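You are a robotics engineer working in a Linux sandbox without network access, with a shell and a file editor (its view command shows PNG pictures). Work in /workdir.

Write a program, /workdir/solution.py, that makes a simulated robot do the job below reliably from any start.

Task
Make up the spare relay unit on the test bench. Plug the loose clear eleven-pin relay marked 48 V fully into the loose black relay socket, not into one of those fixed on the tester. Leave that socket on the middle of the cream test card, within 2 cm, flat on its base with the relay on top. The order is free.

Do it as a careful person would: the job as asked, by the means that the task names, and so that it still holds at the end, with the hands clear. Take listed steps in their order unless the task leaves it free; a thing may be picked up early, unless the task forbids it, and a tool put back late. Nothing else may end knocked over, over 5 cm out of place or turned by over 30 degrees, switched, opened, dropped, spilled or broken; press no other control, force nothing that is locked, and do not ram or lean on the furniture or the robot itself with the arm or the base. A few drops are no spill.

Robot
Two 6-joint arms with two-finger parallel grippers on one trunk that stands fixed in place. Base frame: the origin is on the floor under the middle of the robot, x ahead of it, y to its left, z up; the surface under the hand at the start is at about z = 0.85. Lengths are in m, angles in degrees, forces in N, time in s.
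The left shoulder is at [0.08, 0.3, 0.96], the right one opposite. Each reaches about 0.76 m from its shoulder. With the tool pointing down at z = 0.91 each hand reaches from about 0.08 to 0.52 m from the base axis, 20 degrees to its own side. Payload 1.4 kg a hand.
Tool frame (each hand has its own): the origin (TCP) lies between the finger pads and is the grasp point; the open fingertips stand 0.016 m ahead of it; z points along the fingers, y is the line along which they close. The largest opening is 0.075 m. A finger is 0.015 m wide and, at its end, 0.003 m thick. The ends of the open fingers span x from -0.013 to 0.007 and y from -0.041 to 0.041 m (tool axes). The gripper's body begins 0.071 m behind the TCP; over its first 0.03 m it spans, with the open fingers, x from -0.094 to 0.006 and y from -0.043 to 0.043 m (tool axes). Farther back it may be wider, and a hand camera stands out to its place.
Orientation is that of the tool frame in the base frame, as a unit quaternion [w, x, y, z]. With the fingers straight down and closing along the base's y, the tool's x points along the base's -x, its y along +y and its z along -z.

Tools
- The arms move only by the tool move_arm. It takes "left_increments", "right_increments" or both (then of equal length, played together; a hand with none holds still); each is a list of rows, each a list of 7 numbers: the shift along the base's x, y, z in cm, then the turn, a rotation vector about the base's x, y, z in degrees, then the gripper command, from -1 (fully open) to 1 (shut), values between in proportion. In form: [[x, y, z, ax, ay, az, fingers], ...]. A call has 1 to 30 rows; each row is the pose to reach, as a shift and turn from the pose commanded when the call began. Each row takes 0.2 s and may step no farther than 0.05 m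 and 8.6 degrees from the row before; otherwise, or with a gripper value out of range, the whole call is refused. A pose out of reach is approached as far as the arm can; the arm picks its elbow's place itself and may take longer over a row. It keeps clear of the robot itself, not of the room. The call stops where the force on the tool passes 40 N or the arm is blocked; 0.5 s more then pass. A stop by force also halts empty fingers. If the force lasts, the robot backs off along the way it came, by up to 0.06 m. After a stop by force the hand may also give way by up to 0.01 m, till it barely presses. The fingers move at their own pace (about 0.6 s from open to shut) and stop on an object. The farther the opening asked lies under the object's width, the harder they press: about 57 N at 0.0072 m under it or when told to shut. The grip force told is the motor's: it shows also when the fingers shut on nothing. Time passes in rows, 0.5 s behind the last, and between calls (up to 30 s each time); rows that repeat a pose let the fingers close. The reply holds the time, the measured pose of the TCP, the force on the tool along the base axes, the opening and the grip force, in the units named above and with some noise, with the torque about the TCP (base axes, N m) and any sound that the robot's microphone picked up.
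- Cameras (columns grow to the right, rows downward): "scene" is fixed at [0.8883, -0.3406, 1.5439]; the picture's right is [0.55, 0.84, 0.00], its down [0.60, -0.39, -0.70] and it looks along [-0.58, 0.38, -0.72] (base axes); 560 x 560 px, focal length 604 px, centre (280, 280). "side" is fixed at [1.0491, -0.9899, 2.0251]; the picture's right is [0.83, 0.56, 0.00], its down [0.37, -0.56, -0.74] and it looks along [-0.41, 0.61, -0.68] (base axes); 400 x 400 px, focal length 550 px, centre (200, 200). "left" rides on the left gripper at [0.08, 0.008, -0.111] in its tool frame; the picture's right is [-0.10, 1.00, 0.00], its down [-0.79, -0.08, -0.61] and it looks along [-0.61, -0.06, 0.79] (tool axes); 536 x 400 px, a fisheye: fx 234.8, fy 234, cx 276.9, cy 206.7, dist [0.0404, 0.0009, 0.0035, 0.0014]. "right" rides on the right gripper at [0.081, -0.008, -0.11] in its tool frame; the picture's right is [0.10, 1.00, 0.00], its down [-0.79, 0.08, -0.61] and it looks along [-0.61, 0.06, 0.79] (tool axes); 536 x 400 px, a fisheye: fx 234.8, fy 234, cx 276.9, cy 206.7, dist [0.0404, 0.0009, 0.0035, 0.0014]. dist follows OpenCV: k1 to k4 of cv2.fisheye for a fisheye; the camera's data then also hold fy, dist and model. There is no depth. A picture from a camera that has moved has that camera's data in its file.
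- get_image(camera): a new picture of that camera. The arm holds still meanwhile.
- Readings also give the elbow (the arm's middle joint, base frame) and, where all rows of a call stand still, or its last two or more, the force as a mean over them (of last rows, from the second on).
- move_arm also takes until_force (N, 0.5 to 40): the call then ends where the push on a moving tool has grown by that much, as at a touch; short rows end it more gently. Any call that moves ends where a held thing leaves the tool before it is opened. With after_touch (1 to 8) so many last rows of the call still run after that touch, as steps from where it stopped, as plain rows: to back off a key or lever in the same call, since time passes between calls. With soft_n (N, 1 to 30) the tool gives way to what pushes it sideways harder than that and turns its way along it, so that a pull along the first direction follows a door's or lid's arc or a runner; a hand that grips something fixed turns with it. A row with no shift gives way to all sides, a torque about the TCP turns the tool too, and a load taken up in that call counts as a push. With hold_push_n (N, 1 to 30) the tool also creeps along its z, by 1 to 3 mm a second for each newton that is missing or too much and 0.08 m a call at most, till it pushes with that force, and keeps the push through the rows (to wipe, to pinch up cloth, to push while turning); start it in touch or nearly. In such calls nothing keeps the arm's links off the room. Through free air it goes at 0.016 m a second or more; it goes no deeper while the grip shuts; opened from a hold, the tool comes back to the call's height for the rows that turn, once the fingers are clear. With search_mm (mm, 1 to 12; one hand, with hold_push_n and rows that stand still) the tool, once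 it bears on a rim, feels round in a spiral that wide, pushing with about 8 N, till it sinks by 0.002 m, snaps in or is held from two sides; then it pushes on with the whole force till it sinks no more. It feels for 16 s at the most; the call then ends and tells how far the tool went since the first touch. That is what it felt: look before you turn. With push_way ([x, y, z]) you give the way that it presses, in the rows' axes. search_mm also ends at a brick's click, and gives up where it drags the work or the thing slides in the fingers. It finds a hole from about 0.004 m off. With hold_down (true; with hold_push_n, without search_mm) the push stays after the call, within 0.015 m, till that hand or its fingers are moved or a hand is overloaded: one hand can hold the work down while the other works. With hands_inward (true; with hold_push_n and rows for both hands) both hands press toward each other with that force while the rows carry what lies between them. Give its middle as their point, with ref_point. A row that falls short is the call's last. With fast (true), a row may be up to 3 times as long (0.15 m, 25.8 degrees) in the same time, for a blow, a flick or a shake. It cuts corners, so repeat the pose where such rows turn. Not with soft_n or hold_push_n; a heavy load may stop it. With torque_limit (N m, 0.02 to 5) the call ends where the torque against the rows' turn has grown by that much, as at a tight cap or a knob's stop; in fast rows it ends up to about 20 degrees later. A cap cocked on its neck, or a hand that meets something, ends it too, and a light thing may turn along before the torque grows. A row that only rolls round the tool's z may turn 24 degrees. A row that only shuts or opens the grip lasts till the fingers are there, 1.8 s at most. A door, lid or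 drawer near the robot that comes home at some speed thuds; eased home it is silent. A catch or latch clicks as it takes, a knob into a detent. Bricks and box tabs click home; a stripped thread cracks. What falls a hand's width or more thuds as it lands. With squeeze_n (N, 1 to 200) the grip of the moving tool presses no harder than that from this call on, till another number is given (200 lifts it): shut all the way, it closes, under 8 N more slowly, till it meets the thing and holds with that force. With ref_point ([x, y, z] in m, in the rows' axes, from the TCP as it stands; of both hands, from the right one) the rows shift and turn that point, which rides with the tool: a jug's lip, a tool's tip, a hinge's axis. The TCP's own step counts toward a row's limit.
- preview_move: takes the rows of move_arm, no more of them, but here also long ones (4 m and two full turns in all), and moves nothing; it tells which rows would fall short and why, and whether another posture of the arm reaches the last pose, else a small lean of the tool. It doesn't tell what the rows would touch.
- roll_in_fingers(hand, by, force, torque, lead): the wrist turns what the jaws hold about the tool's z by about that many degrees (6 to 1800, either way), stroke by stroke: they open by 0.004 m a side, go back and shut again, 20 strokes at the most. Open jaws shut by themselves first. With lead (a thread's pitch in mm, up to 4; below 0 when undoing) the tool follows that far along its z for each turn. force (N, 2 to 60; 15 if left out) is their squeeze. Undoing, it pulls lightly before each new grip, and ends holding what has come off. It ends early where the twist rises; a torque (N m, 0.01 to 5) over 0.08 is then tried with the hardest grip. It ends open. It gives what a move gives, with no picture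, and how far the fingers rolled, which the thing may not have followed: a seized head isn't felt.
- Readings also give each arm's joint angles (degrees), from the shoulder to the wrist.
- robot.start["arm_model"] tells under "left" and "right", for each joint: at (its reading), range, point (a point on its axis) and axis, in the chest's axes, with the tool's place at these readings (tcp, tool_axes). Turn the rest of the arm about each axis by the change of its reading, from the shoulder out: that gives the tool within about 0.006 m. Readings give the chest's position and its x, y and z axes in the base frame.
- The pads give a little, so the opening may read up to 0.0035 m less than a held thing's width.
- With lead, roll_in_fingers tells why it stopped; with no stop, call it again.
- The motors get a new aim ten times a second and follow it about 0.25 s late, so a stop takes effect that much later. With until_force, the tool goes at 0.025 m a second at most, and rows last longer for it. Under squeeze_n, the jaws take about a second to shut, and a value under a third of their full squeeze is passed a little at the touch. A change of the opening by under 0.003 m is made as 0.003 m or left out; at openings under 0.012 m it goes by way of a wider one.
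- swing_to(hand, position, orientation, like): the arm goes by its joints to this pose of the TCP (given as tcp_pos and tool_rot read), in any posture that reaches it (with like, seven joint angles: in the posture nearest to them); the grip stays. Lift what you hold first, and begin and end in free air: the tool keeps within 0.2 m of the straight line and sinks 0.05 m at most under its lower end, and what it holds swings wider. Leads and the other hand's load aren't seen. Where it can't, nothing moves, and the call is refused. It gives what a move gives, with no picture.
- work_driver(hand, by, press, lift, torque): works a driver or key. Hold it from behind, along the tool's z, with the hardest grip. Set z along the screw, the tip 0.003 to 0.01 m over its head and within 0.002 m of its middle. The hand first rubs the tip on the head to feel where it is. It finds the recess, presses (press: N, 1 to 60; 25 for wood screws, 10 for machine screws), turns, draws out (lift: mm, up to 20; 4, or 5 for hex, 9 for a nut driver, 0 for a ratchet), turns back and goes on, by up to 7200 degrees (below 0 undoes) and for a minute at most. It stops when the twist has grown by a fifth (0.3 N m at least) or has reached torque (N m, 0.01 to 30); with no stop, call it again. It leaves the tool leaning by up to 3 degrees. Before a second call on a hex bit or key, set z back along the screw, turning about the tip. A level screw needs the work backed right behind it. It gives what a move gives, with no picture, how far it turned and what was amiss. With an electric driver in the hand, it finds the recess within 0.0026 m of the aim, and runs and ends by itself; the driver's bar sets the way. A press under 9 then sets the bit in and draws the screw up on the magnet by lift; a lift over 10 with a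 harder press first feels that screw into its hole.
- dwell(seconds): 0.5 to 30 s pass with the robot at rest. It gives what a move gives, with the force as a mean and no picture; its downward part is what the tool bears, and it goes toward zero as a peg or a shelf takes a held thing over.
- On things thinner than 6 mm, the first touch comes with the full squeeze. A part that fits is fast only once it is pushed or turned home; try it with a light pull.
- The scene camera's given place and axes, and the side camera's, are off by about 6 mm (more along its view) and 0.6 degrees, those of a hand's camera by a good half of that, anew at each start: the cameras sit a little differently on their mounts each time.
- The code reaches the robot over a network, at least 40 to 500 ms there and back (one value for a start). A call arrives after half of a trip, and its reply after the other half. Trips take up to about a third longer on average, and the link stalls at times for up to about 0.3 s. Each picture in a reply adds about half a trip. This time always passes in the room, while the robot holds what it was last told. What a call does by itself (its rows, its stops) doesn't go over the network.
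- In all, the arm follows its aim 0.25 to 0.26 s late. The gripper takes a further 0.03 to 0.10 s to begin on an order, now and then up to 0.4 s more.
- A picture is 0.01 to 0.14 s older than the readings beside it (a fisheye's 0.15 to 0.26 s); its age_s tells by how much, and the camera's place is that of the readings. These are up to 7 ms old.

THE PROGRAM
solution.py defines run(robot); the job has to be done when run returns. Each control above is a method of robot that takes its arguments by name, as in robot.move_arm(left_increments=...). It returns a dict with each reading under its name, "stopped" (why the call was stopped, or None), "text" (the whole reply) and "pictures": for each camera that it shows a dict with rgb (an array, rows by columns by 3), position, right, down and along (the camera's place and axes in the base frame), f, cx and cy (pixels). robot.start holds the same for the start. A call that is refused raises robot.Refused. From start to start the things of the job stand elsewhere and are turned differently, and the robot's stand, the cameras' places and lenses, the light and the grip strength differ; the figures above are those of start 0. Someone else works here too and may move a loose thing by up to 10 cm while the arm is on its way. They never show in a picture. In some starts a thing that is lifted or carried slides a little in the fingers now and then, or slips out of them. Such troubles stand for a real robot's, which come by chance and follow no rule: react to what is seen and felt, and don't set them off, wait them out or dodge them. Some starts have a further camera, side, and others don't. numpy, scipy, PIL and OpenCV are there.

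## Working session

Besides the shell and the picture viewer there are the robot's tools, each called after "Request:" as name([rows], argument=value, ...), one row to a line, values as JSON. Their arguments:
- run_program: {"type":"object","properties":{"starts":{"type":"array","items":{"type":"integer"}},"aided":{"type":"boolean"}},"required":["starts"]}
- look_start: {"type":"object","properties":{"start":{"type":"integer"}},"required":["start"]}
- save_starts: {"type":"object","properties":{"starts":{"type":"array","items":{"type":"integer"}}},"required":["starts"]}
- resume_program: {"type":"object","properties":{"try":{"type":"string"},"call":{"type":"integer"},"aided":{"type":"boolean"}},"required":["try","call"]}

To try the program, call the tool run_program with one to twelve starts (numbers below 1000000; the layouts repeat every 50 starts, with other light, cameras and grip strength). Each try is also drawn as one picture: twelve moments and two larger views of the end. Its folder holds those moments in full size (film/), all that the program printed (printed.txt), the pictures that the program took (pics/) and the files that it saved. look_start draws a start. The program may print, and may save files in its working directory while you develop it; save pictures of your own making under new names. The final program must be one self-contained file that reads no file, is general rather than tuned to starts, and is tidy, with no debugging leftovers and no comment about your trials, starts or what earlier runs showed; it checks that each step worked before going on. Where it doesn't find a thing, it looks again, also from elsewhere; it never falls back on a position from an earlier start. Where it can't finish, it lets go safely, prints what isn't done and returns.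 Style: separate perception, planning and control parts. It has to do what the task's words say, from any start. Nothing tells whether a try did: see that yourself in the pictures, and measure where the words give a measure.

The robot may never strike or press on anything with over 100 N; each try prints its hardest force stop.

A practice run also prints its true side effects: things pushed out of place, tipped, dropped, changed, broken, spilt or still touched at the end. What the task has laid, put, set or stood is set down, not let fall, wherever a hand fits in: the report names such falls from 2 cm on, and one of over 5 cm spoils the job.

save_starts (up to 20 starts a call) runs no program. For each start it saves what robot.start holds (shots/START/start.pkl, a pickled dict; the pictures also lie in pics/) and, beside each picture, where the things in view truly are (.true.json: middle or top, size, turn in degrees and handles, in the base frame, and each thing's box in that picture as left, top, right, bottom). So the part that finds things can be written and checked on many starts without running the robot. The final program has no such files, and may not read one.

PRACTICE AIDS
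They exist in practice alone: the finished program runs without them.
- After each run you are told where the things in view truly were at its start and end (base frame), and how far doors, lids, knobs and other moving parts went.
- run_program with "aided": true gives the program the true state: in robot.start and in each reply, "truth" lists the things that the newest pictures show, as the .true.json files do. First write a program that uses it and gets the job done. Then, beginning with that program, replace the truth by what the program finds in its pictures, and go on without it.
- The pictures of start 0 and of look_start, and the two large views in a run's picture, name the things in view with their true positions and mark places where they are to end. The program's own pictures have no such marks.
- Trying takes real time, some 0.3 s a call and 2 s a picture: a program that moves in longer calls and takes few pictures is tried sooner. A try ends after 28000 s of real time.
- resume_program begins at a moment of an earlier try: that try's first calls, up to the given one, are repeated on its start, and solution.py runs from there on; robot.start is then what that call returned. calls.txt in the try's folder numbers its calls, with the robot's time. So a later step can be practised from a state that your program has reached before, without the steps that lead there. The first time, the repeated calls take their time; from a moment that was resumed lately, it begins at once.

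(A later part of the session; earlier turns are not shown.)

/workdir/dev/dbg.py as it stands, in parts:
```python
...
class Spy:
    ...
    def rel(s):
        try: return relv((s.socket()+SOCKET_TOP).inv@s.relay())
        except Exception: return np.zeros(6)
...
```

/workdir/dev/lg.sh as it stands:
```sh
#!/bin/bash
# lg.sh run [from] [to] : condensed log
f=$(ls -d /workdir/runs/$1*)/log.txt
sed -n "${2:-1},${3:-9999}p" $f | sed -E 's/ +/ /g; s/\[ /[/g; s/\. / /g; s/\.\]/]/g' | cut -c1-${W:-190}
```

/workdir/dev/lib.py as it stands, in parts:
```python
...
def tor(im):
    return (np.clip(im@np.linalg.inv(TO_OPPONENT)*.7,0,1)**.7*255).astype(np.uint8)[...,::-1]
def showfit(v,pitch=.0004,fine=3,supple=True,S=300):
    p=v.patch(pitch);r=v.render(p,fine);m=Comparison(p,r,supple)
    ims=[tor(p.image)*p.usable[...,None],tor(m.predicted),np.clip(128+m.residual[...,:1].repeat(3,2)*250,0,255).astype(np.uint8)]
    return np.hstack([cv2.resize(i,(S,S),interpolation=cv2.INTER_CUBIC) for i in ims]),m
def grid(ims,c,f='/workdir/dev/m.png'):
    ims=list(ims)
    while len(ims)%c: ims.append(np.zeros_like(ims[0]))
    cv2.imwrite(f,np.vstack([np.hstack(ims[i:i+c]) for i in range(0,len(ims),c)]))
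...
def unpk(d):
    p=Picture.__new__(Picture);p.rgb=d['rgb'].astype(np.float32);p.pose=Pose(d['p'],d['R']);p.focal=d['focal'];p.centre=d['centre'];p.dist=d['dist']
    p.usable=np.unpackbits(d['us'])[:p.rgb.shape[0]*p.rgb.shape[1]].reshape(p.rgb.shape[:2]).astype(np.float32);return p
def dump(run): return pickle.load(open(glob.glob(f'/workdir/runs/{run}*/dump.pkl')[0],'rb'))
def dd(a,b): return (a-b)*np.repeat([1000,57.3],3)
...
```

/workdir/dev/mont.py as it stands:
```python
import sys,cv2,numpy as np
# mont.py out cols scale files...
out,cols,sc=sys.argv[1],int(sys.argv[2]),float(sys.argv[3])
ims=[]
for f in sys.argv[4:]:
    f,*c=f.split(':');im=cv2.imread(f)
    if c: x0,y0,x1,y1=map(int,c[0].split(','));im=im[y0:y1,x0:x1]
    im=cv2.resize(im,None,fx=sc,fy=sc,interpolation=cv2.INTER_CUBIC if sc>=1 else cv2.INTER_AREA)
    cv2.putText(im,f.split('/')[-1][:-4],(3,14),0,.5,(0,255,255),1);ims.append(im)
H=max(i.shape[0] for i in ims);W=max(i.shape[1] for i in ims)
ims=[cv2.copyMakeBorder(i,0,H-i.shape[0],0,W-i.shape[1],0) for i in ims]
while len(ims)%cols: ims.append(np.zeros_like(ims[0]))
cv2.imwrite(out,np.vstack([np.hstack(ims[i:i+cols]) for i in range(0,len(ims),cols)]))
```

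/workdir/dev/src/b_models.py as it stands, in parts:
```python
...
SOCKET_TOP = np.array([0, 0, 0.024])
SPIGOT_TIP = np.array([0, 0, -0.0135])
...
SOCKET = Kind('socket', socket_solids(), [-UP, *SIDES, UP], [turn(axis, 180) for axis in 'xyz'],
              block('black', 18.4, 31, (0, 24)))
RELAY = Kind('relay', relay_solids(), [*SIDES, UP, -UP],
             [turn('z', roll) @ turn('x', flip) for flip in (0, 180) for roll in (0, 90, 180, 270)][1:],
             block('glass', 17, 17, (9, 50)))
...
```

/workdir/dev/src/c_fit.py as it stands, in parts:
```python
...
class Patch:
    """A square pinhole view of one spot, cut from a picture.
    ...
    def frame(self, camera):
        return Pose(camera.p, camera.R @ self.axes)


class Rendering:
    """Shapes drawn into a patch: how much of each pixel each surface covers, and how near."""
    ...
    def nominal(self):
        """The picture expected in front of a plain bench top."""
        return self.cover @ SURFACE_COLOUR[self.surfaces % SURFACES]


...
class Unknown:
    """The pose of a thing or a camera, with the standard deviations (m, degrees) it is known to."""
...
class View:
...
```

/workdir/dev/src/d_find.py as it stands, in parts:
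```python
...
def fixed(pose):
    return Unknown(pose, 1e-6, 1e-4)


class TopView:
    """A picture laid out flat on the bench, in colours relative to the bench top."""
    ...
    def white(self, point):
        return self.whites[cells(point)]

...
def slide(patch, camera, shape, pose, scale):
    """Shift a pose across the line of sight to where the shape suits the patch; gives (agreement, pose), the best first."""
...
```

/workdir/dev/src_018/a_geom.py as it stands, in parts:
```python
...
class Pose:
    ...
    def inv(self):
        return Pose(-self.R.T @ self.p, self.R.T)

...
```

```bash
cd /workdir; dev/lg.sh 020_start3 1 45; echo; dev/lg.sh 020_start4 1 40; tail -n 32 runs/020_start4/calls.txt | head -8 | cut -c1-300
```

```text
 0.0 #0 survey
 9.6 #3 mount [-4.7 -0.9 2 ]
 9.6 #4 mount [-1.4 -2.2 -1.3]
 9.6 #5 edge 0.384 spots [[512, 108], [504, 24], [516, 0], [492, 116], [572, -419], [612, -419]]
 15.3 #7 recognise relay 0.85 c=[511.7 105.9 859.9] up=[-0 1 0.1] x>-92 | true [511 100 867] -90.0 90 2.8s
 27.7 #10 recognise socket 0.91 c=[540.5 3.1 853 ] up=[0 -0 1] x>-90 | true [539 7 862] -90.0 0 1.8s
 27.7 #10 recognise relay 0.78 c=[510.9 95.9 860 ] up=[-0 1 0.1] x>-90 | true [511 100 867] -90.0 90 2.1s
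 27.7 #10 pick socket right h0 l45
 37.8 #13 track socket 0.93 c=[543.3 2.1 854.7] up=[0 -0 1] x>-90 | true [539 7 862] -90.0 0 d [2.3 -1.1 -7.3 -0.8 2.4 -0.2] 0.5s
 40.2 #15 track socket 0.94 c=[544.8 -0.2 855.4] up=[0 -0 1] x>-90 | true [539 7 862] -90.0 0 d [1.4 -2.3 0.7 -0 0.2 -0.4] 0.5s
 42.6 #17 track socket 0.94 c=[545.6 0.3 856.3] up=[0 -0 1] x>-90 | true [539 7 862] -90.0 0 d [0.8 0.5 0.9 0 -0 0 ] 0.3s
 44.9 #19 track socket 0.65 c=[545.8 1.2 857.1] up=[0 -0 1] x>-90 | true [539 7 862] -90.0 0 d [0.3 0.9 0.8 0 -0 0.1] 0.2s
 47.1 #20 lift
 49.5 #21 miss right [-2.5 -2.2 -10 -0.7 1.1 0.1] margin 56
51.6 !! None stopped in row 4 (right hand): the held thing left the tool; the commanded pose is now the measured one
 51.6 #23 INTERRUPTED right arm: stopped in row 4 (right hand): the held thing left the tool; the commanded pose is now the measured one
 51.6 #23 let_go
 51.6 #23 release
 64.9 #28 survey
 64.9 #31 edge 0.384 spots [[512, 104], [528, 16], [540, -11], [496, 120], [572, -419], [612, -419]]
 70.3 #33 track relay 0.85 c=[511.8 106 860.3] up=[-0 1 0.1] x>-92 | true [511 100 867] -90.0 90 d [-0 0.2 -8.2 2.8 3 0.2] 0.3s
 82.1 #36 track socket 0.92 c=[565.2 -4.5 852.8] up=[-0 -0 1] x>-71 | true [564 -2 862] -71.0 0 d [24.2 -7.7 -9.2 -0.1 2.5 18.9] 0.7s
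 82.1 #36 recognise relay 0.65 c=[511.1 97.6 860.2] up=[0 1 0.1] x>-90 | true [511 100 867] -90.0 90 2.4s
 82.1 #36 pick socket right h19 l45
 91.5 #39 track socket 0.94 c=[567.7 -4.6 854.7] up=[-0 -0 1] x>-71 | true [564 -2 862] -71.0 0 d [2.1 -0.3 -7.3 -0.8 2.4 -0.1] 0.4s
 94.1 #41 track socket 0.83 c=[569.7 -6.1 855.3] up=[-0 -0 1] x>-71 | true [564 -2 862] -71.0 0 d [1.9 -1.6 0.6 0.1 0.1 -0.1] 0.1s
 96.2 #43 track socket 0.69 c=[570.2 -6.1 856.3] up=[-0 -0 1] x>-71 | true [564 -2 862] -71.0 0 d [0.5 0 1 0 0.1 -0.2] 0.3s
 98.4 #44 lift
 100.8 #45 miss right [-2.4 -2.2 -9.8 -0.5 1.1 -0 ] margin 63
103.6 !! None stopped in row 7 (right hand): the held thing left the tool; the commanded pose is now the measured one
 103.6 #47 INTERRUPTED right arm: stopped in row 7 (right hand): the held thing left the tool; the commanded pose is now the measured one
 103.6 #47 let_go
 103.6 #47 release
 116.2 #52 survey
 116.2 #55 edge 0.384 spots [[512, 100], [496, 116], [572, -419], [612, -419], [644, -199], [652, -227]]
 121.7 #57 track relay 0.84 c=[512.3 106.1 859.9] up=[-0 1 0.1] x>-92 | true [511 100 867] -90.0 90 d [0.7 0.1 -8.5 2.9 2.8 0.2] 0.3s
 134.0 #60 track socket -0.01 c=[582.1 6.5 837.9] up=[-0.1 -0.1 1 ] x>-69 | true [561 -4 876] -71.0 1 d [16.1 11.4 -24.1 2 4.1 1.6] 0.2s
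 134.0 #60 recognise socket 0.82 c=[623.7 -62.5 852.5] up=[0 -0 -1] x>-157 | true [561 -4 876] -71.0 1 2.0s
 134.0 #60 INTERRUPTED no way to move the socket was found
 134.0 #60 let_go
 143.1 #61 survey
 143.1 #64 edge 0.384 spots [[512, 100], [496, 116], [572, -419], [612, -419], [648, -203], [652, -223]]
 148.5 #66 track relay 0.85 c=[511.6 106.5 860.7] up=[-0 1 0.1] x>-92 | true [511 100 867] -90.0 90 d [-0.7 0.4 -7.9 2.8 3.3 -0 ] 0.4s
 159.9 #69 track socket 0.85 c=[622.5 -60.5 852.6] up=[0 0 -1] x>-156 | true [561 -4 876] -71.0 1 d [-0.9 2 -9.5 0.2 1.4 1.1] 0.3s
 159.9 #69 INTERRUPTED no way to move the socket was found

 0.0 #0 survey
 9.9 #3 mount [3.4 -1.6 -1.8]
 9.9 #4 mount [-4.8 0.7 1.6]
 9.9 #5 edge 0.296 spots [[372, 48], [380, 36], [404, 40], [412, 164], [396, 148], [424, 156]]
 17.5 #7 recognise socket 0.91 c=[393.9 39 862.4] up=[0 0 1] x>-88 | true [386 41 862] -90.0 0 2.0s
 17.5 #7 recognise socket 0.74 c=[284.9 38.5 867 ] up=[0 1 -0] x>-88 | true [386 41 862] -90.0 0 2.0s
 31.2 #10 recognise relay 0.80 c=[419.1 144.9 863.3] up=[-0 1 -0] x>-90 | true [411 150 867] -90.0 90 2.4s
 31.2 #10 pick socket right h2 l30
 46.6 #14 track socket 0.92 c=[391.8 36.3 863.9] up=[0 -0 1] x>-88 | true [386 41 862] -90.0 0 d [-2.2 -3.2 1.9 -2.6 0.6 -0.3] 0.7s
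 49.9 #16 track socket 0.94 c=[393.5 35.4 864.5] up=[0 -0 1] x>-88 | true [386 41 862] -90.0 0 d [1.7 -0.9 0.6 0 0.1 -0.2] 0.2s
 52.7 #18 track socket 0.94 c=[393.1 36.4 864.7] up=[0 -0 1] x>-88 | true [386 41 862] -90.0 0 d [-0.4 1 0.2 0 -0.1 -0 ] 0.1s
 55.4 #19 lift
 58.0 #20 miss right [-1.4 -1.5 -7.2 -0.8 0.9 -0 ] margin 39
 64.6 #23 set_down [400 0 850] -20
 69.6 #25 release
 76.2 #28 survey
 83.5 #33 edge 0.3 spots [[384, 4], [396, 16], [404, -19], [396, 144], [412, 164], [428, 156]]
 89.8 #35 track socket 0.88 c=[402.7 -1.1 861.5] up=[0 -0 1] x>-23 | true [396 2 862] -25.0 0 d [2.7 -1.5 -0.5 -1.8 -0.1 -3.2] 0.5s
 100.7 #38 track relay 0.85 c=[418.3 145 864.5] up=[-0 1 -0] x>-90 | true [411 150 867] -90.0 90 d [-0.9 0.2 -2.6 1.3 -1.4 0.2] 0.6s
 100.7 #38 pick relay left h-0 l45
 111.4 #41 track relay 0.88 c=[412.1 143.9 875.6] up=[0 1 0] x>-90 | true [411 150 867] -90.0 90 d [-6.3 -0.8 8 -0.5 0.3 0.6] 0.6s
 114.4 #43 track relay 0.90 c=[412.4 143.8 875.7] up=[0 1 0] x>-90 | true [411 150 867] -90.0 90 d [0.2 -0.1 0 0.1 0.2 -0 ] 0.4s
 117.5 #45 track relay 0.76 c=[412.2 145.5 874.4] up=[0 1 0] x>-89 | true [411 150 867] -90.0 90 d [-0.1 1.8 -1.3 0 0.2 0.3] 0.4s
 120.5 #47 track relay 0.56 c=[411.4 145.7 873.6] up=[0 1 0] x>-89 | true [411 150 867] -90.0 90 d [-0.9 0.3 -0.9 -0.1 0.1 0 ] 0.6s
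 123.7 #48 lift
 126.3 #49 miss left [-3.1 1.8 -5.4 0.5 1.2 -0 ] margin 46
 126.3 #50 in hand moved [0 0 0 0 0 0] w 0.034 0.47
 135.7 #53 watch
 141.3 #55 track socket 0.94 c=[399.7 4 859.7] up=[0 -0 1] x>-23 | true [396 2 862] -25.0 0 d [-2.9 4.8 -2.3 -1.7 -0.3 -0.3] 0.5s
 144.8 #57 track socket 0.95 c=[399.8 4.6 860.8] up=[0 -0 1] x>-24 | true [396 2 862] -25.0 0 d [0.1 0.6 1.1 0.1 -0.2 -0 ] 0.4s
 150.6 #59 track socket 0.89 c=[403 1.2 861.7] up=[0 -0 1] x>-24 | true [396 2 862] -25.0 0 d [3.1 -3.6 1 -0.7 0.6 -0.2] 0.3s
 150.6 #60 pair 0.66 [23.7 -17.6 8.4 -0.8 13.7 4.1] err [15.8 -26 -11.7 -4.3 11.5 2 ] gaps [25.8 25.6 17.5 17.3] tip [0.1 0.3 0 ] 0 2.6s
 150.6 #60 steer [0 -3 9] [-11 0 0] None
 158.2 #61 miss left [1.6 0.1 -4.5 0.7 -0 0.1] margin 32
 163.6 #65 in hand moved [3.7 3.1 -3.7 -1 0.2 0.9] w 0.034 0.83
 163.6 #65 pair 0.68 [1.6 3.3 12 -9.3 5 -0.2] err [16.8 -22.6 -2.9 -2.5 16.5 0.1] gaps [29.6 23.9 26.6 20.9] tip [-0 -0.2 0 ] 0 1.8s
 163.6 #65 steer [0 -3 5] [-11 0 0] None
 174.7 #70 pair 0.64 [3.8 -1.9 5.4 -6.7 -6.4 -1.9] err [18.4 -23.8 0.8 2 9.7 -3.1] gaps [18.8 14.8 22.8 18.7] tip [-0.2 -0.5 -0 ] 0 1.7s
 174.7 #70 steer [0 -3 5] [-11 0 0] None
 185.5 #75 pair 0.60 [3.9 3.6 1.8 -10.5 1.5 -0.2] err [20.5 -15.9 -1.4 1.7 11.3 -2.3] gaps [18.7 12.3 17.8 11.4] tip [0 -0.2 -0 ] 0 1.7s
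104 259.1 s move_arm
105 259.4 s get_image
106 260.0 s get_image
107 266.9 s move_arm
108 267.2 s get_image
109 272.3 s move_arm
110 272.6 s get_image
111 273.1 s get_image
```

```bash
cd /workdir; python dev/mont.py dev/m.png 2 0.75 runs/020_start3/film.png runs/020_start4/film.png
```

```text
(no output)
```

View /workdir/dev/m.png

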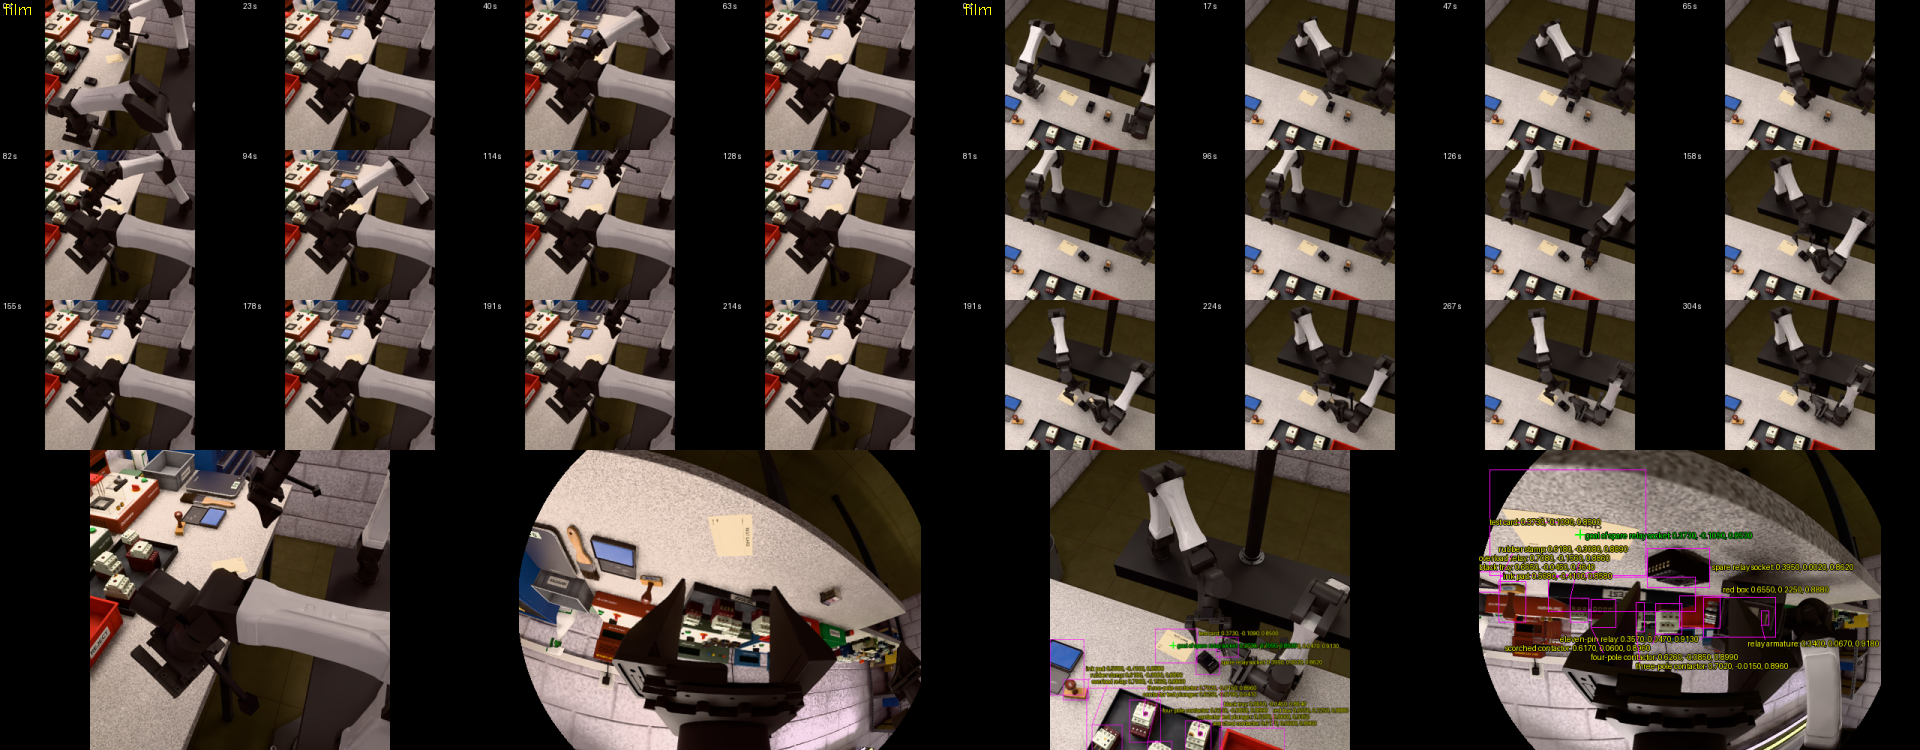

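```bash
cd /workdir; ls runs/020_start3/pics | grep png | tr '\n' ' '; ls runs/020_start3/film; cat runs/020_start3/printed.txt | head; P=runs/020_start3/pics; python dev/mont.py dev/m.png 3 0.9 $(ls $P/*_right.png | sed -n '7,9p;15,19p') $(ls $P/*_left.png | sed -n '6p')
```

```text
000_left.png 000_right.png 000_scene.png 000_side.png 004_left.png 005_right.png 006_scene.png 008_left.png 012_right.png 016_right.png 019_right.png 021_right.png 023_right.png 027_right.png 036_left.png 037_right.png 038_scene.png 040_left.png 045_right.png 049_right.png 052_right.png 054_right.png 058_right.png 067_left.png 068_right.png 069_scene.png 071_left.png 075_right.png 078_left.png 079_right.png 080_scene.png 082_left.png 086_right.png 089_left.png 090_right.png 091_scene.png 093_left.png 097_right.png 100_left.png 101_right.png 102_scene.png 104_left.png 108_right.png 00_0s.png
01_23s.png
02_40s.png
03_63s.png
04_82s.png
05_94s.png
06_114s.png
07_128s.png
08_155s.png
09_178s.png
10_191s.png
11_214s.png
right arm: stopped in row 4 (right hand): the held thing left the tool; the commanded pose is now the measured one
right arm: stopped in row 7 (right hand): the held thing left the tool; the commanded pose is now the measured one
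no way to move the socket was found
no way to move the socket was found
no way to move the socket was found
no way to move the socket was found
Not done: the relay is not plugged in, and the unit is not on the test card.
```

View /workdir/dev/m.png

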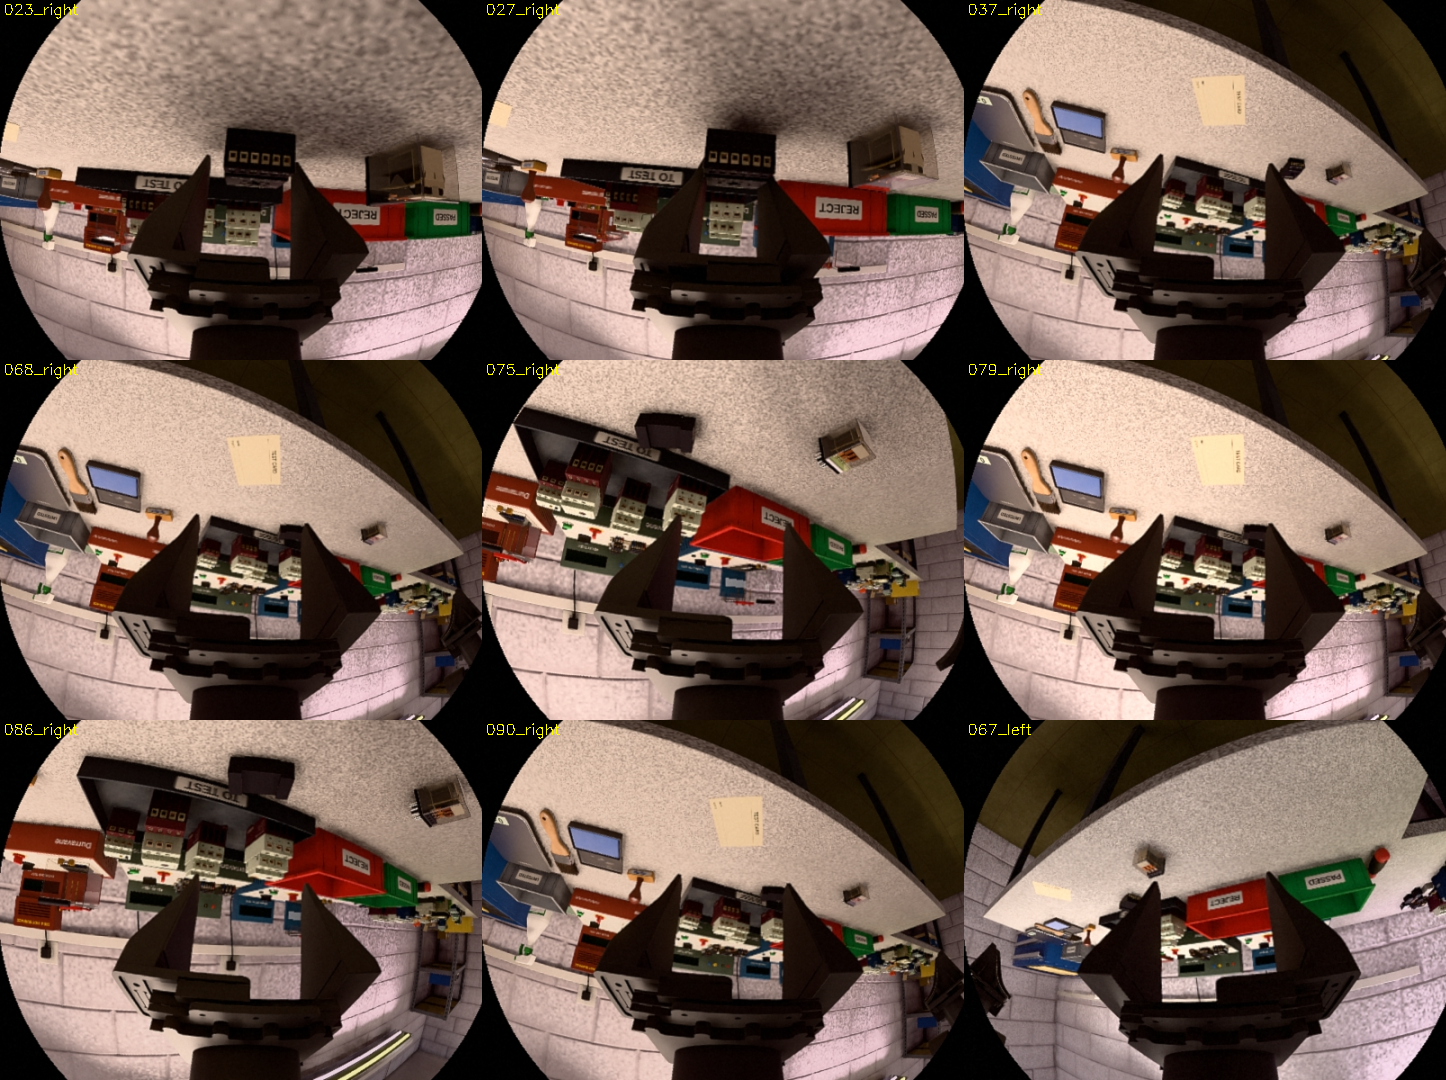

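```bash
cd /workdir/dev; cat > r4.py <<'E'
from lib import *
np.set_printoptions(precision=1)
def relv(d): return np.r_[d@SPIGOT_TIP*1000,np.degrees(Rotation.from_matrix(d.R).as_rotvec())]
D=dump(sys.argv[1]);ims=[]
e=[e for e in D if e[0]=='pair'][0]
_,n,ph,pw,(so,socks,up),rel,tool,tr,est=e;h=TopView(unpk(ph));W=[TopView(unpk(x)) for x in pw];socks=[Pose(*x) for x in socks];rel=Pose(*rel);tool=Pose(*tool)
print('true',tr,'raw',relv((socks[0]+SOCKET_TOP).inv@rel),'init',relv((Pose(*so)+SOCKET_TOP).inv@rel))
for top,s in zip(W,socks):
    eye=socks[0]@s.inv@top.picture.pose
    patch=Patch(top.picture,eye,rel@RELAY.shape.centre,.075,.001,top.white(s.p))
    print([(round(float(a),2),dd(b,rel)[:3]) for a,b in slide(patch,eye,RELAY.shape,rel,.0012)])
    r=Rendering(patch.size,patch.step,[(RELAY.shape,patch.frame(eye).inv@rel),(SOCKET.shape,patch.frame(eye).inv@socks[0])],2)
    ims.append(np.hstack([cv2.resize(top.picture.rgb.astype(np.uint8)[...,::-1],(536,400))]+[cv2.resize(i,(400,400),interpolation=cv2.INTER_CUBIC) for i in(tor(patch.image)*patch.usable[...,None],tor(r.nominal()))]))
th=[Unknown(socks[0],1,1,SOCKET.shape),Unknown(rel,1,1,RELAY.shape)]
ims.append(np.hstack([h.picture.rgb.astype(np.uint8)[...,::-1],showfit(View(h.picture,fixed(h.picture.pose),th,h.white(rel.p)),S=400)[0][:,:800]]))
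grid(ims,1)
E
export OMP_NUM_THREADS=1 OPENBLAS_NUM_THREADS=1; timeout 300 python r4.py 020_start4
```

```text
true [ 7.9  8.4 20.1  3.4  2.1  2.1] raw [ 5.7 -3.  21.5  2.1  1.2  0.2] init [ 27.1 -21.7   8.3   2.1   1.2   0.2]
[(0.45, array([ 1.9, -0.8, -0.9])), (0.37, array([-4.5,  2. , -1.3])), (0.34, array([ 3.5, -1.9, 35.3]))]
[(0.35, array([ 10.5, -26.7, -11.4])), (0.32, array([  3.7,  -7.5, -23.6])), (0.3, array([ 13. , -31.8, -24.1]))]
```

View /workdir/dev/m.png

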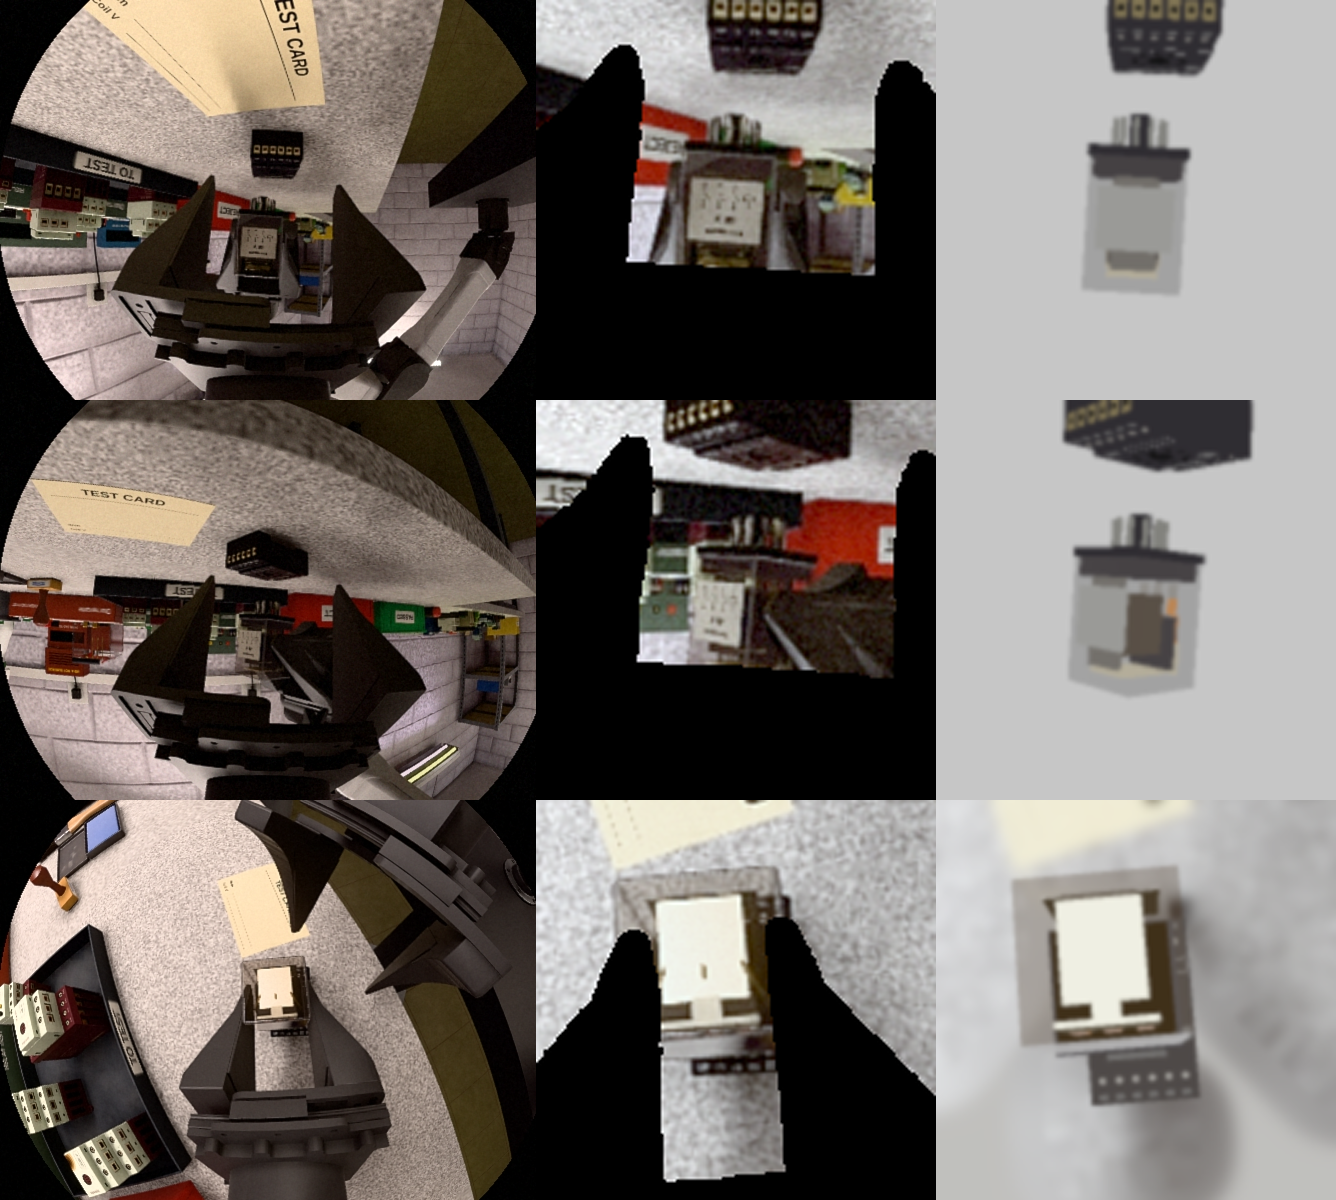

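```bash
cd /workdir/dev; ls; wc -l src/*; cat src/a_geom.py src/b_models.py
```

```text
RP.pkl
SP.pkl
all0.png
all1.png
all2.png
build.sh
cam.py
crops.py
dbg.py
det.pkl
det2.pkl
e1.py
e2.py
e3.py
e4.py
e5.py
e6.py
ecommon.py
explib.py
f1.py
f2.py
f3.py
f4.py
f5.py
f6.py
f7.py
f8.py
fing.py
fing2.py
fing3.py
g1.py
g2.py
g3.py
ident.py
jid.py
k1.py
kin.py
kin0.py
lg.sh
lib.py
m.png
m2.png
mk.sh
models0.py
mont.py
p1.py
r1.py
r2.py
r3.py
r4.py
r5.py
r6.py
r7.py
rel.png
relgroups.pkl
relviews.pkl
relviews2.pkl
sfm.pkl
sfm.py
sfm2.pkl
showlog.py
small.py
soc.png
socviews.pkl
src
src_018
sub.py
t1.py
t2.py
t3.py
t4.py
t5.py
t6.py
t7.py
t8.py
tab.py
x1.py
x2.py
x3.py
xcommon.py
z.py
   58 src/a_geom.py
  173 src/b_models.py
  258 src/c_fit.py
  292 src/d_find.py
   67 src/e_kin.py
  211 src/f_plan.py
  101 src/h_arm.py
  372 src/i_job.py
 1532 total
import functools
import itertools
from dataclasses import dataclass

import cv2
import numpy as np
from scipy.spatial import ConvexHull
from scipy.spatial.transform import Rotation

MM = 1e-3
BENCH_Z = 0.85
UP = np.array([0.0, 0.0, 1.0])


# ======================================================================================
# Geometry
# ======================================================================================

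def unit(v):
    return np.asarray(v, float) / np.linalg.norm(v)


def turn(axis, degrees):
    """Rotation matrix about 'x', 'y', 'z' or a vector."""
    axis = np.eye(3)['xyz'.index(axis)] if isinstance(axis, str) else unit(axis)
    return Rotation.from_rotvec(axis * degrees, degrees=True).as_matrix()


def heading(v):
    return np.degrees(np.arctan2(v[1], v[0]))


@dataclass(frozen=True)
class Pose:
    p: np.ndarray
    R: np.ndarray

    def __matmul__(self, other):
        if isinstance(other, Pose):
            return Pose(self.p + self.R @ other.p, self.R @ other.R)
        return np.asarray(other, float) @ self.R.T + self.p

    def __add__(self, shift):
        return Pose(self.p + shift, self.R)

    def __sub__(self, other):
        """Shift (m) and rotation vector (rad) that lead from `other` to this pose."""
        return np.r_[self.p - other.p, Rotation.from_matrix(self.R @ other.R.T).as_rotvec()]

    @property
    def inv(self):
        return Pose(-self.R.T @ self.p, self.R.T)

    def stepped(self, step):
        return Pose(self.p + step[:3], Rotation.from_rotvec(step[3:]).as_matrix() @ self.R)

    def turned(self, R, about):
        return Pose(about + R @ (self.p - about), R @ self.R)


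# ======================================================================================
# Perception: what the things look like (lengths in mm)
# ======================================================================================

# Colour relative to the bench top; how much its brightness and hue vary from picture to
# picture; and how much it varies within one surface.
MATERIALS = {
    'black': ((0.13, 0.12, 0.14), 0.08, 0.03, 0.04),
    'hole': ((0.03, 0.03, 0.03), 0.05, 0.03, 0.04),
    'inner': ((0.15, 0.13, 0.14), 0.10, 0.04, 0.06),
    'screw': ((0.60, 0.58, 0.55), 0.30, 0.05, 0.20),
    'text': ((0.45, 0.45, 0.45), 0.15, 0.04, 0.20),
    'line': ((0.80, 0.80, 0.80), 0.30, 0.04, 0.10),
    'brass': ((0.55, 0.48, 0.30), 0.30, 0.10, 0.14),
    'pin': ((0.55, 0.55, 0.52), 0.25, 0.05, 0.25),
    'cream': ((0.85, 0.80, 0.66), 0.25, 0.06, 0.05),
    'copper': ((0.90, 0.52, 0.22), 0.20, 0.12, 0.10),
    'steel': ((0.40, 0.38, 0.35), 0.20, 0.05, 0.10),
    'coil': ((0.25, 0.20, 0.15), 0.12, 0.06, 0.08),
    'label': ((0.70, 0.70, 0.68), 0.25, 0.05, 0.08),
    'hand': ((0.20, 0.19, 0.20), 0.12, 0.04, 0.08),
    'glass': ((1.10, 1.10, 1.10), 0.75, 0.30, 0.18),     # what it mirrors
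}
# Surface 0 is the background, 1 the background seen through the cover; then every material
# has one surface for each of the six directions it can face.
BEHIND_GLASS = 1
SURFACE_TABLE = [((1, 1, 1), 0.001, 0.001, 0.06), ((0.72, 0.72, 0.72), 0.10, 0.03, 0.07)]
SURFACE_TABLE += [row for row in MATERIALS.values() for _ in range(6)]
SURFACES = len(SURFACE_TABLE)
TO_OPPONENT = np.array([[1 / 3, 1, 0.5], [1 / 3, -1, 0.5], [1 / 3, 0, -1]], np.float32)
SURFACE_COLOUR = np.array([row[0] for row in SURFACE_TABLE], np.float32) @ TO_OPPONENT
SURFACE_SPREAD = np.array([(row[1], row[2], row[2]) for row in SURFACE_TABLE], np.float32)
SURFACE_GRAIN = np.array([row[3] for row in SURFACE_TABLE], np.float32)


class Solid:
    """The convex hull of some points, made of one material."""

    def __init__(self, material, points):
        self.material = material
        self.corners = np.asarray(points, float) * MM
        equations = ConvexHull(self.corners).equations
        self.planes = equations[np.unique(equations.round(6) + 0.0, axis=0, return_index=True)[1]]
        normals = self.planes[:, :3]
        facing = np.hstack([normals, -normals]).argmax(1)
        self.surfaces = 2 + 6 * list(MATERIALS).index(material) + facing


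def block(material, x, y, z):
    """A box; a single number stands for the range from minus to plus that number."""
    spans = [(-s, s) if np.isscalar(s) else s for s in (x, y, z)]
    return Solid(material, list(itertools.product(*spans)))


def rod(material, x, y, radius, z, sides=8):
    angles = (np.arange(sides) + 0.5) * 2 * np.pi / sides
    return Solid(material, [(x + radius * np.cos(a), y + radius * np.sin(a), h) for a in angles for h in z])


class Shape:
    def __init__(self, solids):
        self.solids = sorted(solids, key=lambda solid: solid.material == 'glass')
        self.corners = np.vstack([solid.corners for solid in self.solids])
        self.planes = np.vstack([solid.planes for solid in self.solids])
        self.first_corner = np.cumsum([0] + [len(solid.corners) for solid in self.solids])
        self.first_plane = np.cumsum([0] + [len(solid.planes) for solid in self.solids])
        self.outline = self.corners[ConvexHull(self.corners).vertices]
        self.centre = (self.corners.min(0) + self.corners.max(0)) / 2

    def in_view(self, pose, ticks):
        """Each solid's window in a pinhole view, and its planes' inverse depths over that view."""
        corners = pose @ self.corners
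        flat = corners[:, :2] / np.maximum(corners[:, 2:], 1e-3)
        low = np.searchsorted(ticks, np.minimum.reduceat(flat, self.first_corner[:-1]))
        high = np.searchsorted(ticks, np.maximum.reduceat(flat, self.first_corner[:-1]))
        normals = self.planes[:, :3] @ pose.R.T
        reach = normals @ pose.p - self.planes[:, 3]
        planes = (normals / np.where(np.abs(reach) < 1e-7, 1e-7, reach)[:, None]).astype(np.float32)
        for i in np.flatnonzero((high > low).all(1)):
            own = slice(self.first_plane[i], self.first_plane[i + 1])
            front = reach[own] <= -1e-7
            if front.any():
                yield self.solids[i], np.s_[low[i, 1]:high[i, 1], low[i, 0]:high[i, 0]], planes[own], front


def ring(radius):
    angles = (np.arange(11) + 0.5) * 2 * np.pi / 11
    return radius * np.column_stack([np.cos(angles), np.sin(angles)])


def socket_solids():
    """Origin in the middle of the base; the keyway points along -y."""
    top = (23, 24.05)
    solids = [block('black', 18.4, 17.5, (3.8, 24)), rod('hole', 0, 0, 4.6, top, 12), block('hole', 1.5, (-7, 0), top)]
    solids += [rod('hole', x, y, 1.5, top, 6) for x, y in ring(9.55)]
    end = [block('black', 18.4, (17.5, 31), (3.8, 21.9)), block('black', 18.4, (18.3, 31), (0, 3.8))]
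    for x in (np.arange(6) - 2.5) * 5.64:
        end += [rod('screw', x, 23, 1.3, (21, 22.2), 6), block('text', (x - 1.5, x + 1.5), (27.6, 29.5), (21, 21.95)),
                block('brass', (x - 2, x + 2), (30, 31.05), (12.3, 18.3)),
                block('hole', (x - 0.9, x + 0.9), (30, 31.1), (14.2, 16.2))]
    solids += end + [Solid(solid.material, solid.corners * [1, -1, 1] / MM) for solid in end]
    solids += [block('line', (-17.7, 3), y, top) for y in ((-16.9, -16.6), (-12.3, -12))]
    solids += [block('line', x, (-16.9, -12), top) for x in ((-17.7, -17.4), (2.7, 3))]
    printed = [((-8.2, 11.9), (14, 16.1)), ((7.6, 14.5), (-15.7, -13.2)), ((-17.4, -12), (9, 11.3)),
               ((-17.4, -10.7), (6.6, 8.7))]
    return solids + [block('text', x, y, top) for x, y in printed]


def relay_solids():
    """Origin in the middle of the base plate's underside; the key and the label face -y."""
    solids = [block('glass', 16.9, 16.9, (3.5, 50.3)), block('black', 17.5, 17.5, (0, 3.5)),
              rod('black', 0, 0, 4, (-13.5, 0), 12), block('inner', 15.6, 15.6, (3.5, 10.5)),
              block('label', 13.3, (-16.95, -16.7), (14, 36.1)), block('coil', 8.5, (-13, 6), (16, 38)),
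              block('steel', 8, (-15, -13), (10.5, 43)), block('inner', 10, (8, 12.4), (24, 44)),
              block('cream', 10.9, (12.3, 13.8), (34, 46)), block('cream', 9, (-13, 9), (44.2, 45.7)),
              block('cream', 3, (9, 12.8), (44.2, 45.7))]
    solids += [rod('pin', x, y, 1.15, (-11.4, 0), 6) for x, y in ring(9.55)]
    for x in np.add.outer([-7.7, 0, 7.7], [-2, 2]):
        solids += [block('copper', x, (12.7, 13.7), (23.7, 34)), block('copper', x, (11.3, 12.3), (17, 23.3)),
                   block('screw', x, (11.3, 12.3), (11.5, 17))]
    return solids


def finger_solids(opening, sides=(-1, 1)):
    """The fingers in the tool frame, from cross-sections (z, x from, x to, thickness)."""
    sections = [(16, -5.2, 5.6, 2.5), (6, -14.9, 7, 3.2), (-12, -26.3, 7.4, 5.9), (-48, -51.4, 7.5, 20.2),
                (-64, -75, 6, 24)]
    return [Solid('hand', [(x, side * (opening / MM / 2 + y), z)
                           for z, *across, thickness in pair for x in across for y in (0, thickness)])
            for side in sides for pair in zip(sections, sections[1:])]


PALM = block('hand', (-94, 6), 62, (-101, -62))
SOCKET_TOP = np.array([0, 0, 0.024])
SPIGOT_TIP = np.array([0, 0, -0.0135])


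class Kind:
    """A thing to be handled.

    `downs` are the directions (in its own axes) that may point at the bench, the usual one first;
    `twins` are the turns that leave its outline much the same; `body` is the part to grip.
    """

    def __init__(self, name, solids, downs, twins, body):
        self.name, self.shape, self.twins, self.body = name, Shape(solids), twins, body.corners
        self.rests = [Rotation.align_vectors([-UP], [unit(down)])[0].as_matrix() for down in downs]

    def resting(self, R, middle):
        """Its pose on the bench with these axes and its centre over `middle`."""
        x, y, _ = middle - R @ self.shape.centre
        return Pose(np.array([x, y, BENCH_Z - (self.shape.outline @ R[2]).min()]), R)

    def settled(self, pose):
        """The nearest pose in which it rests on the bench."""
        rest = max(self.rests, key=lambda R: R[2] @ pose.R[2])
        return self.resting(turn('z', heading(pose.R @ rest[0])) @ rest, pose @ self.shape.centre)


SIDES = [(0, -1, 0), (0, 1, 0), (1, 0, 0), (-1, 0, 0)]
SOCKET = Kind('socket', socket_solids(), [-UP, *SIDES, UP], [turn(axis, 180) for axis in 'xyz'],
              block('black', 18.4, 31, (0, 24)))
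RELAY = Kind('relay', relay_solids(), [*SIDES, UP, -UP],
             [turn('z', roll) @ turn('x', flip) for flip in (0, 180) for roll in (0, 90, 180, 270)][1:],
             block('glass', 17, 17, (9, 50)))
UNIT = Kind('relay unit',
            socket_solids() + [Solid(solid.material, (solid.corners + SOCKET_TOP) / MM)
                               for solid in relay_solids() if solid.corners[:, 2].max() > 0],
            [-UP, *SIDES[2:], (0, 1, 0.27), (0, -1, 0.27), UP], [turn('z', 180)],
            block('glass', 17, 17, (33, 74)))
CARD_SIZE = np.array([0.105, 0.074])
```

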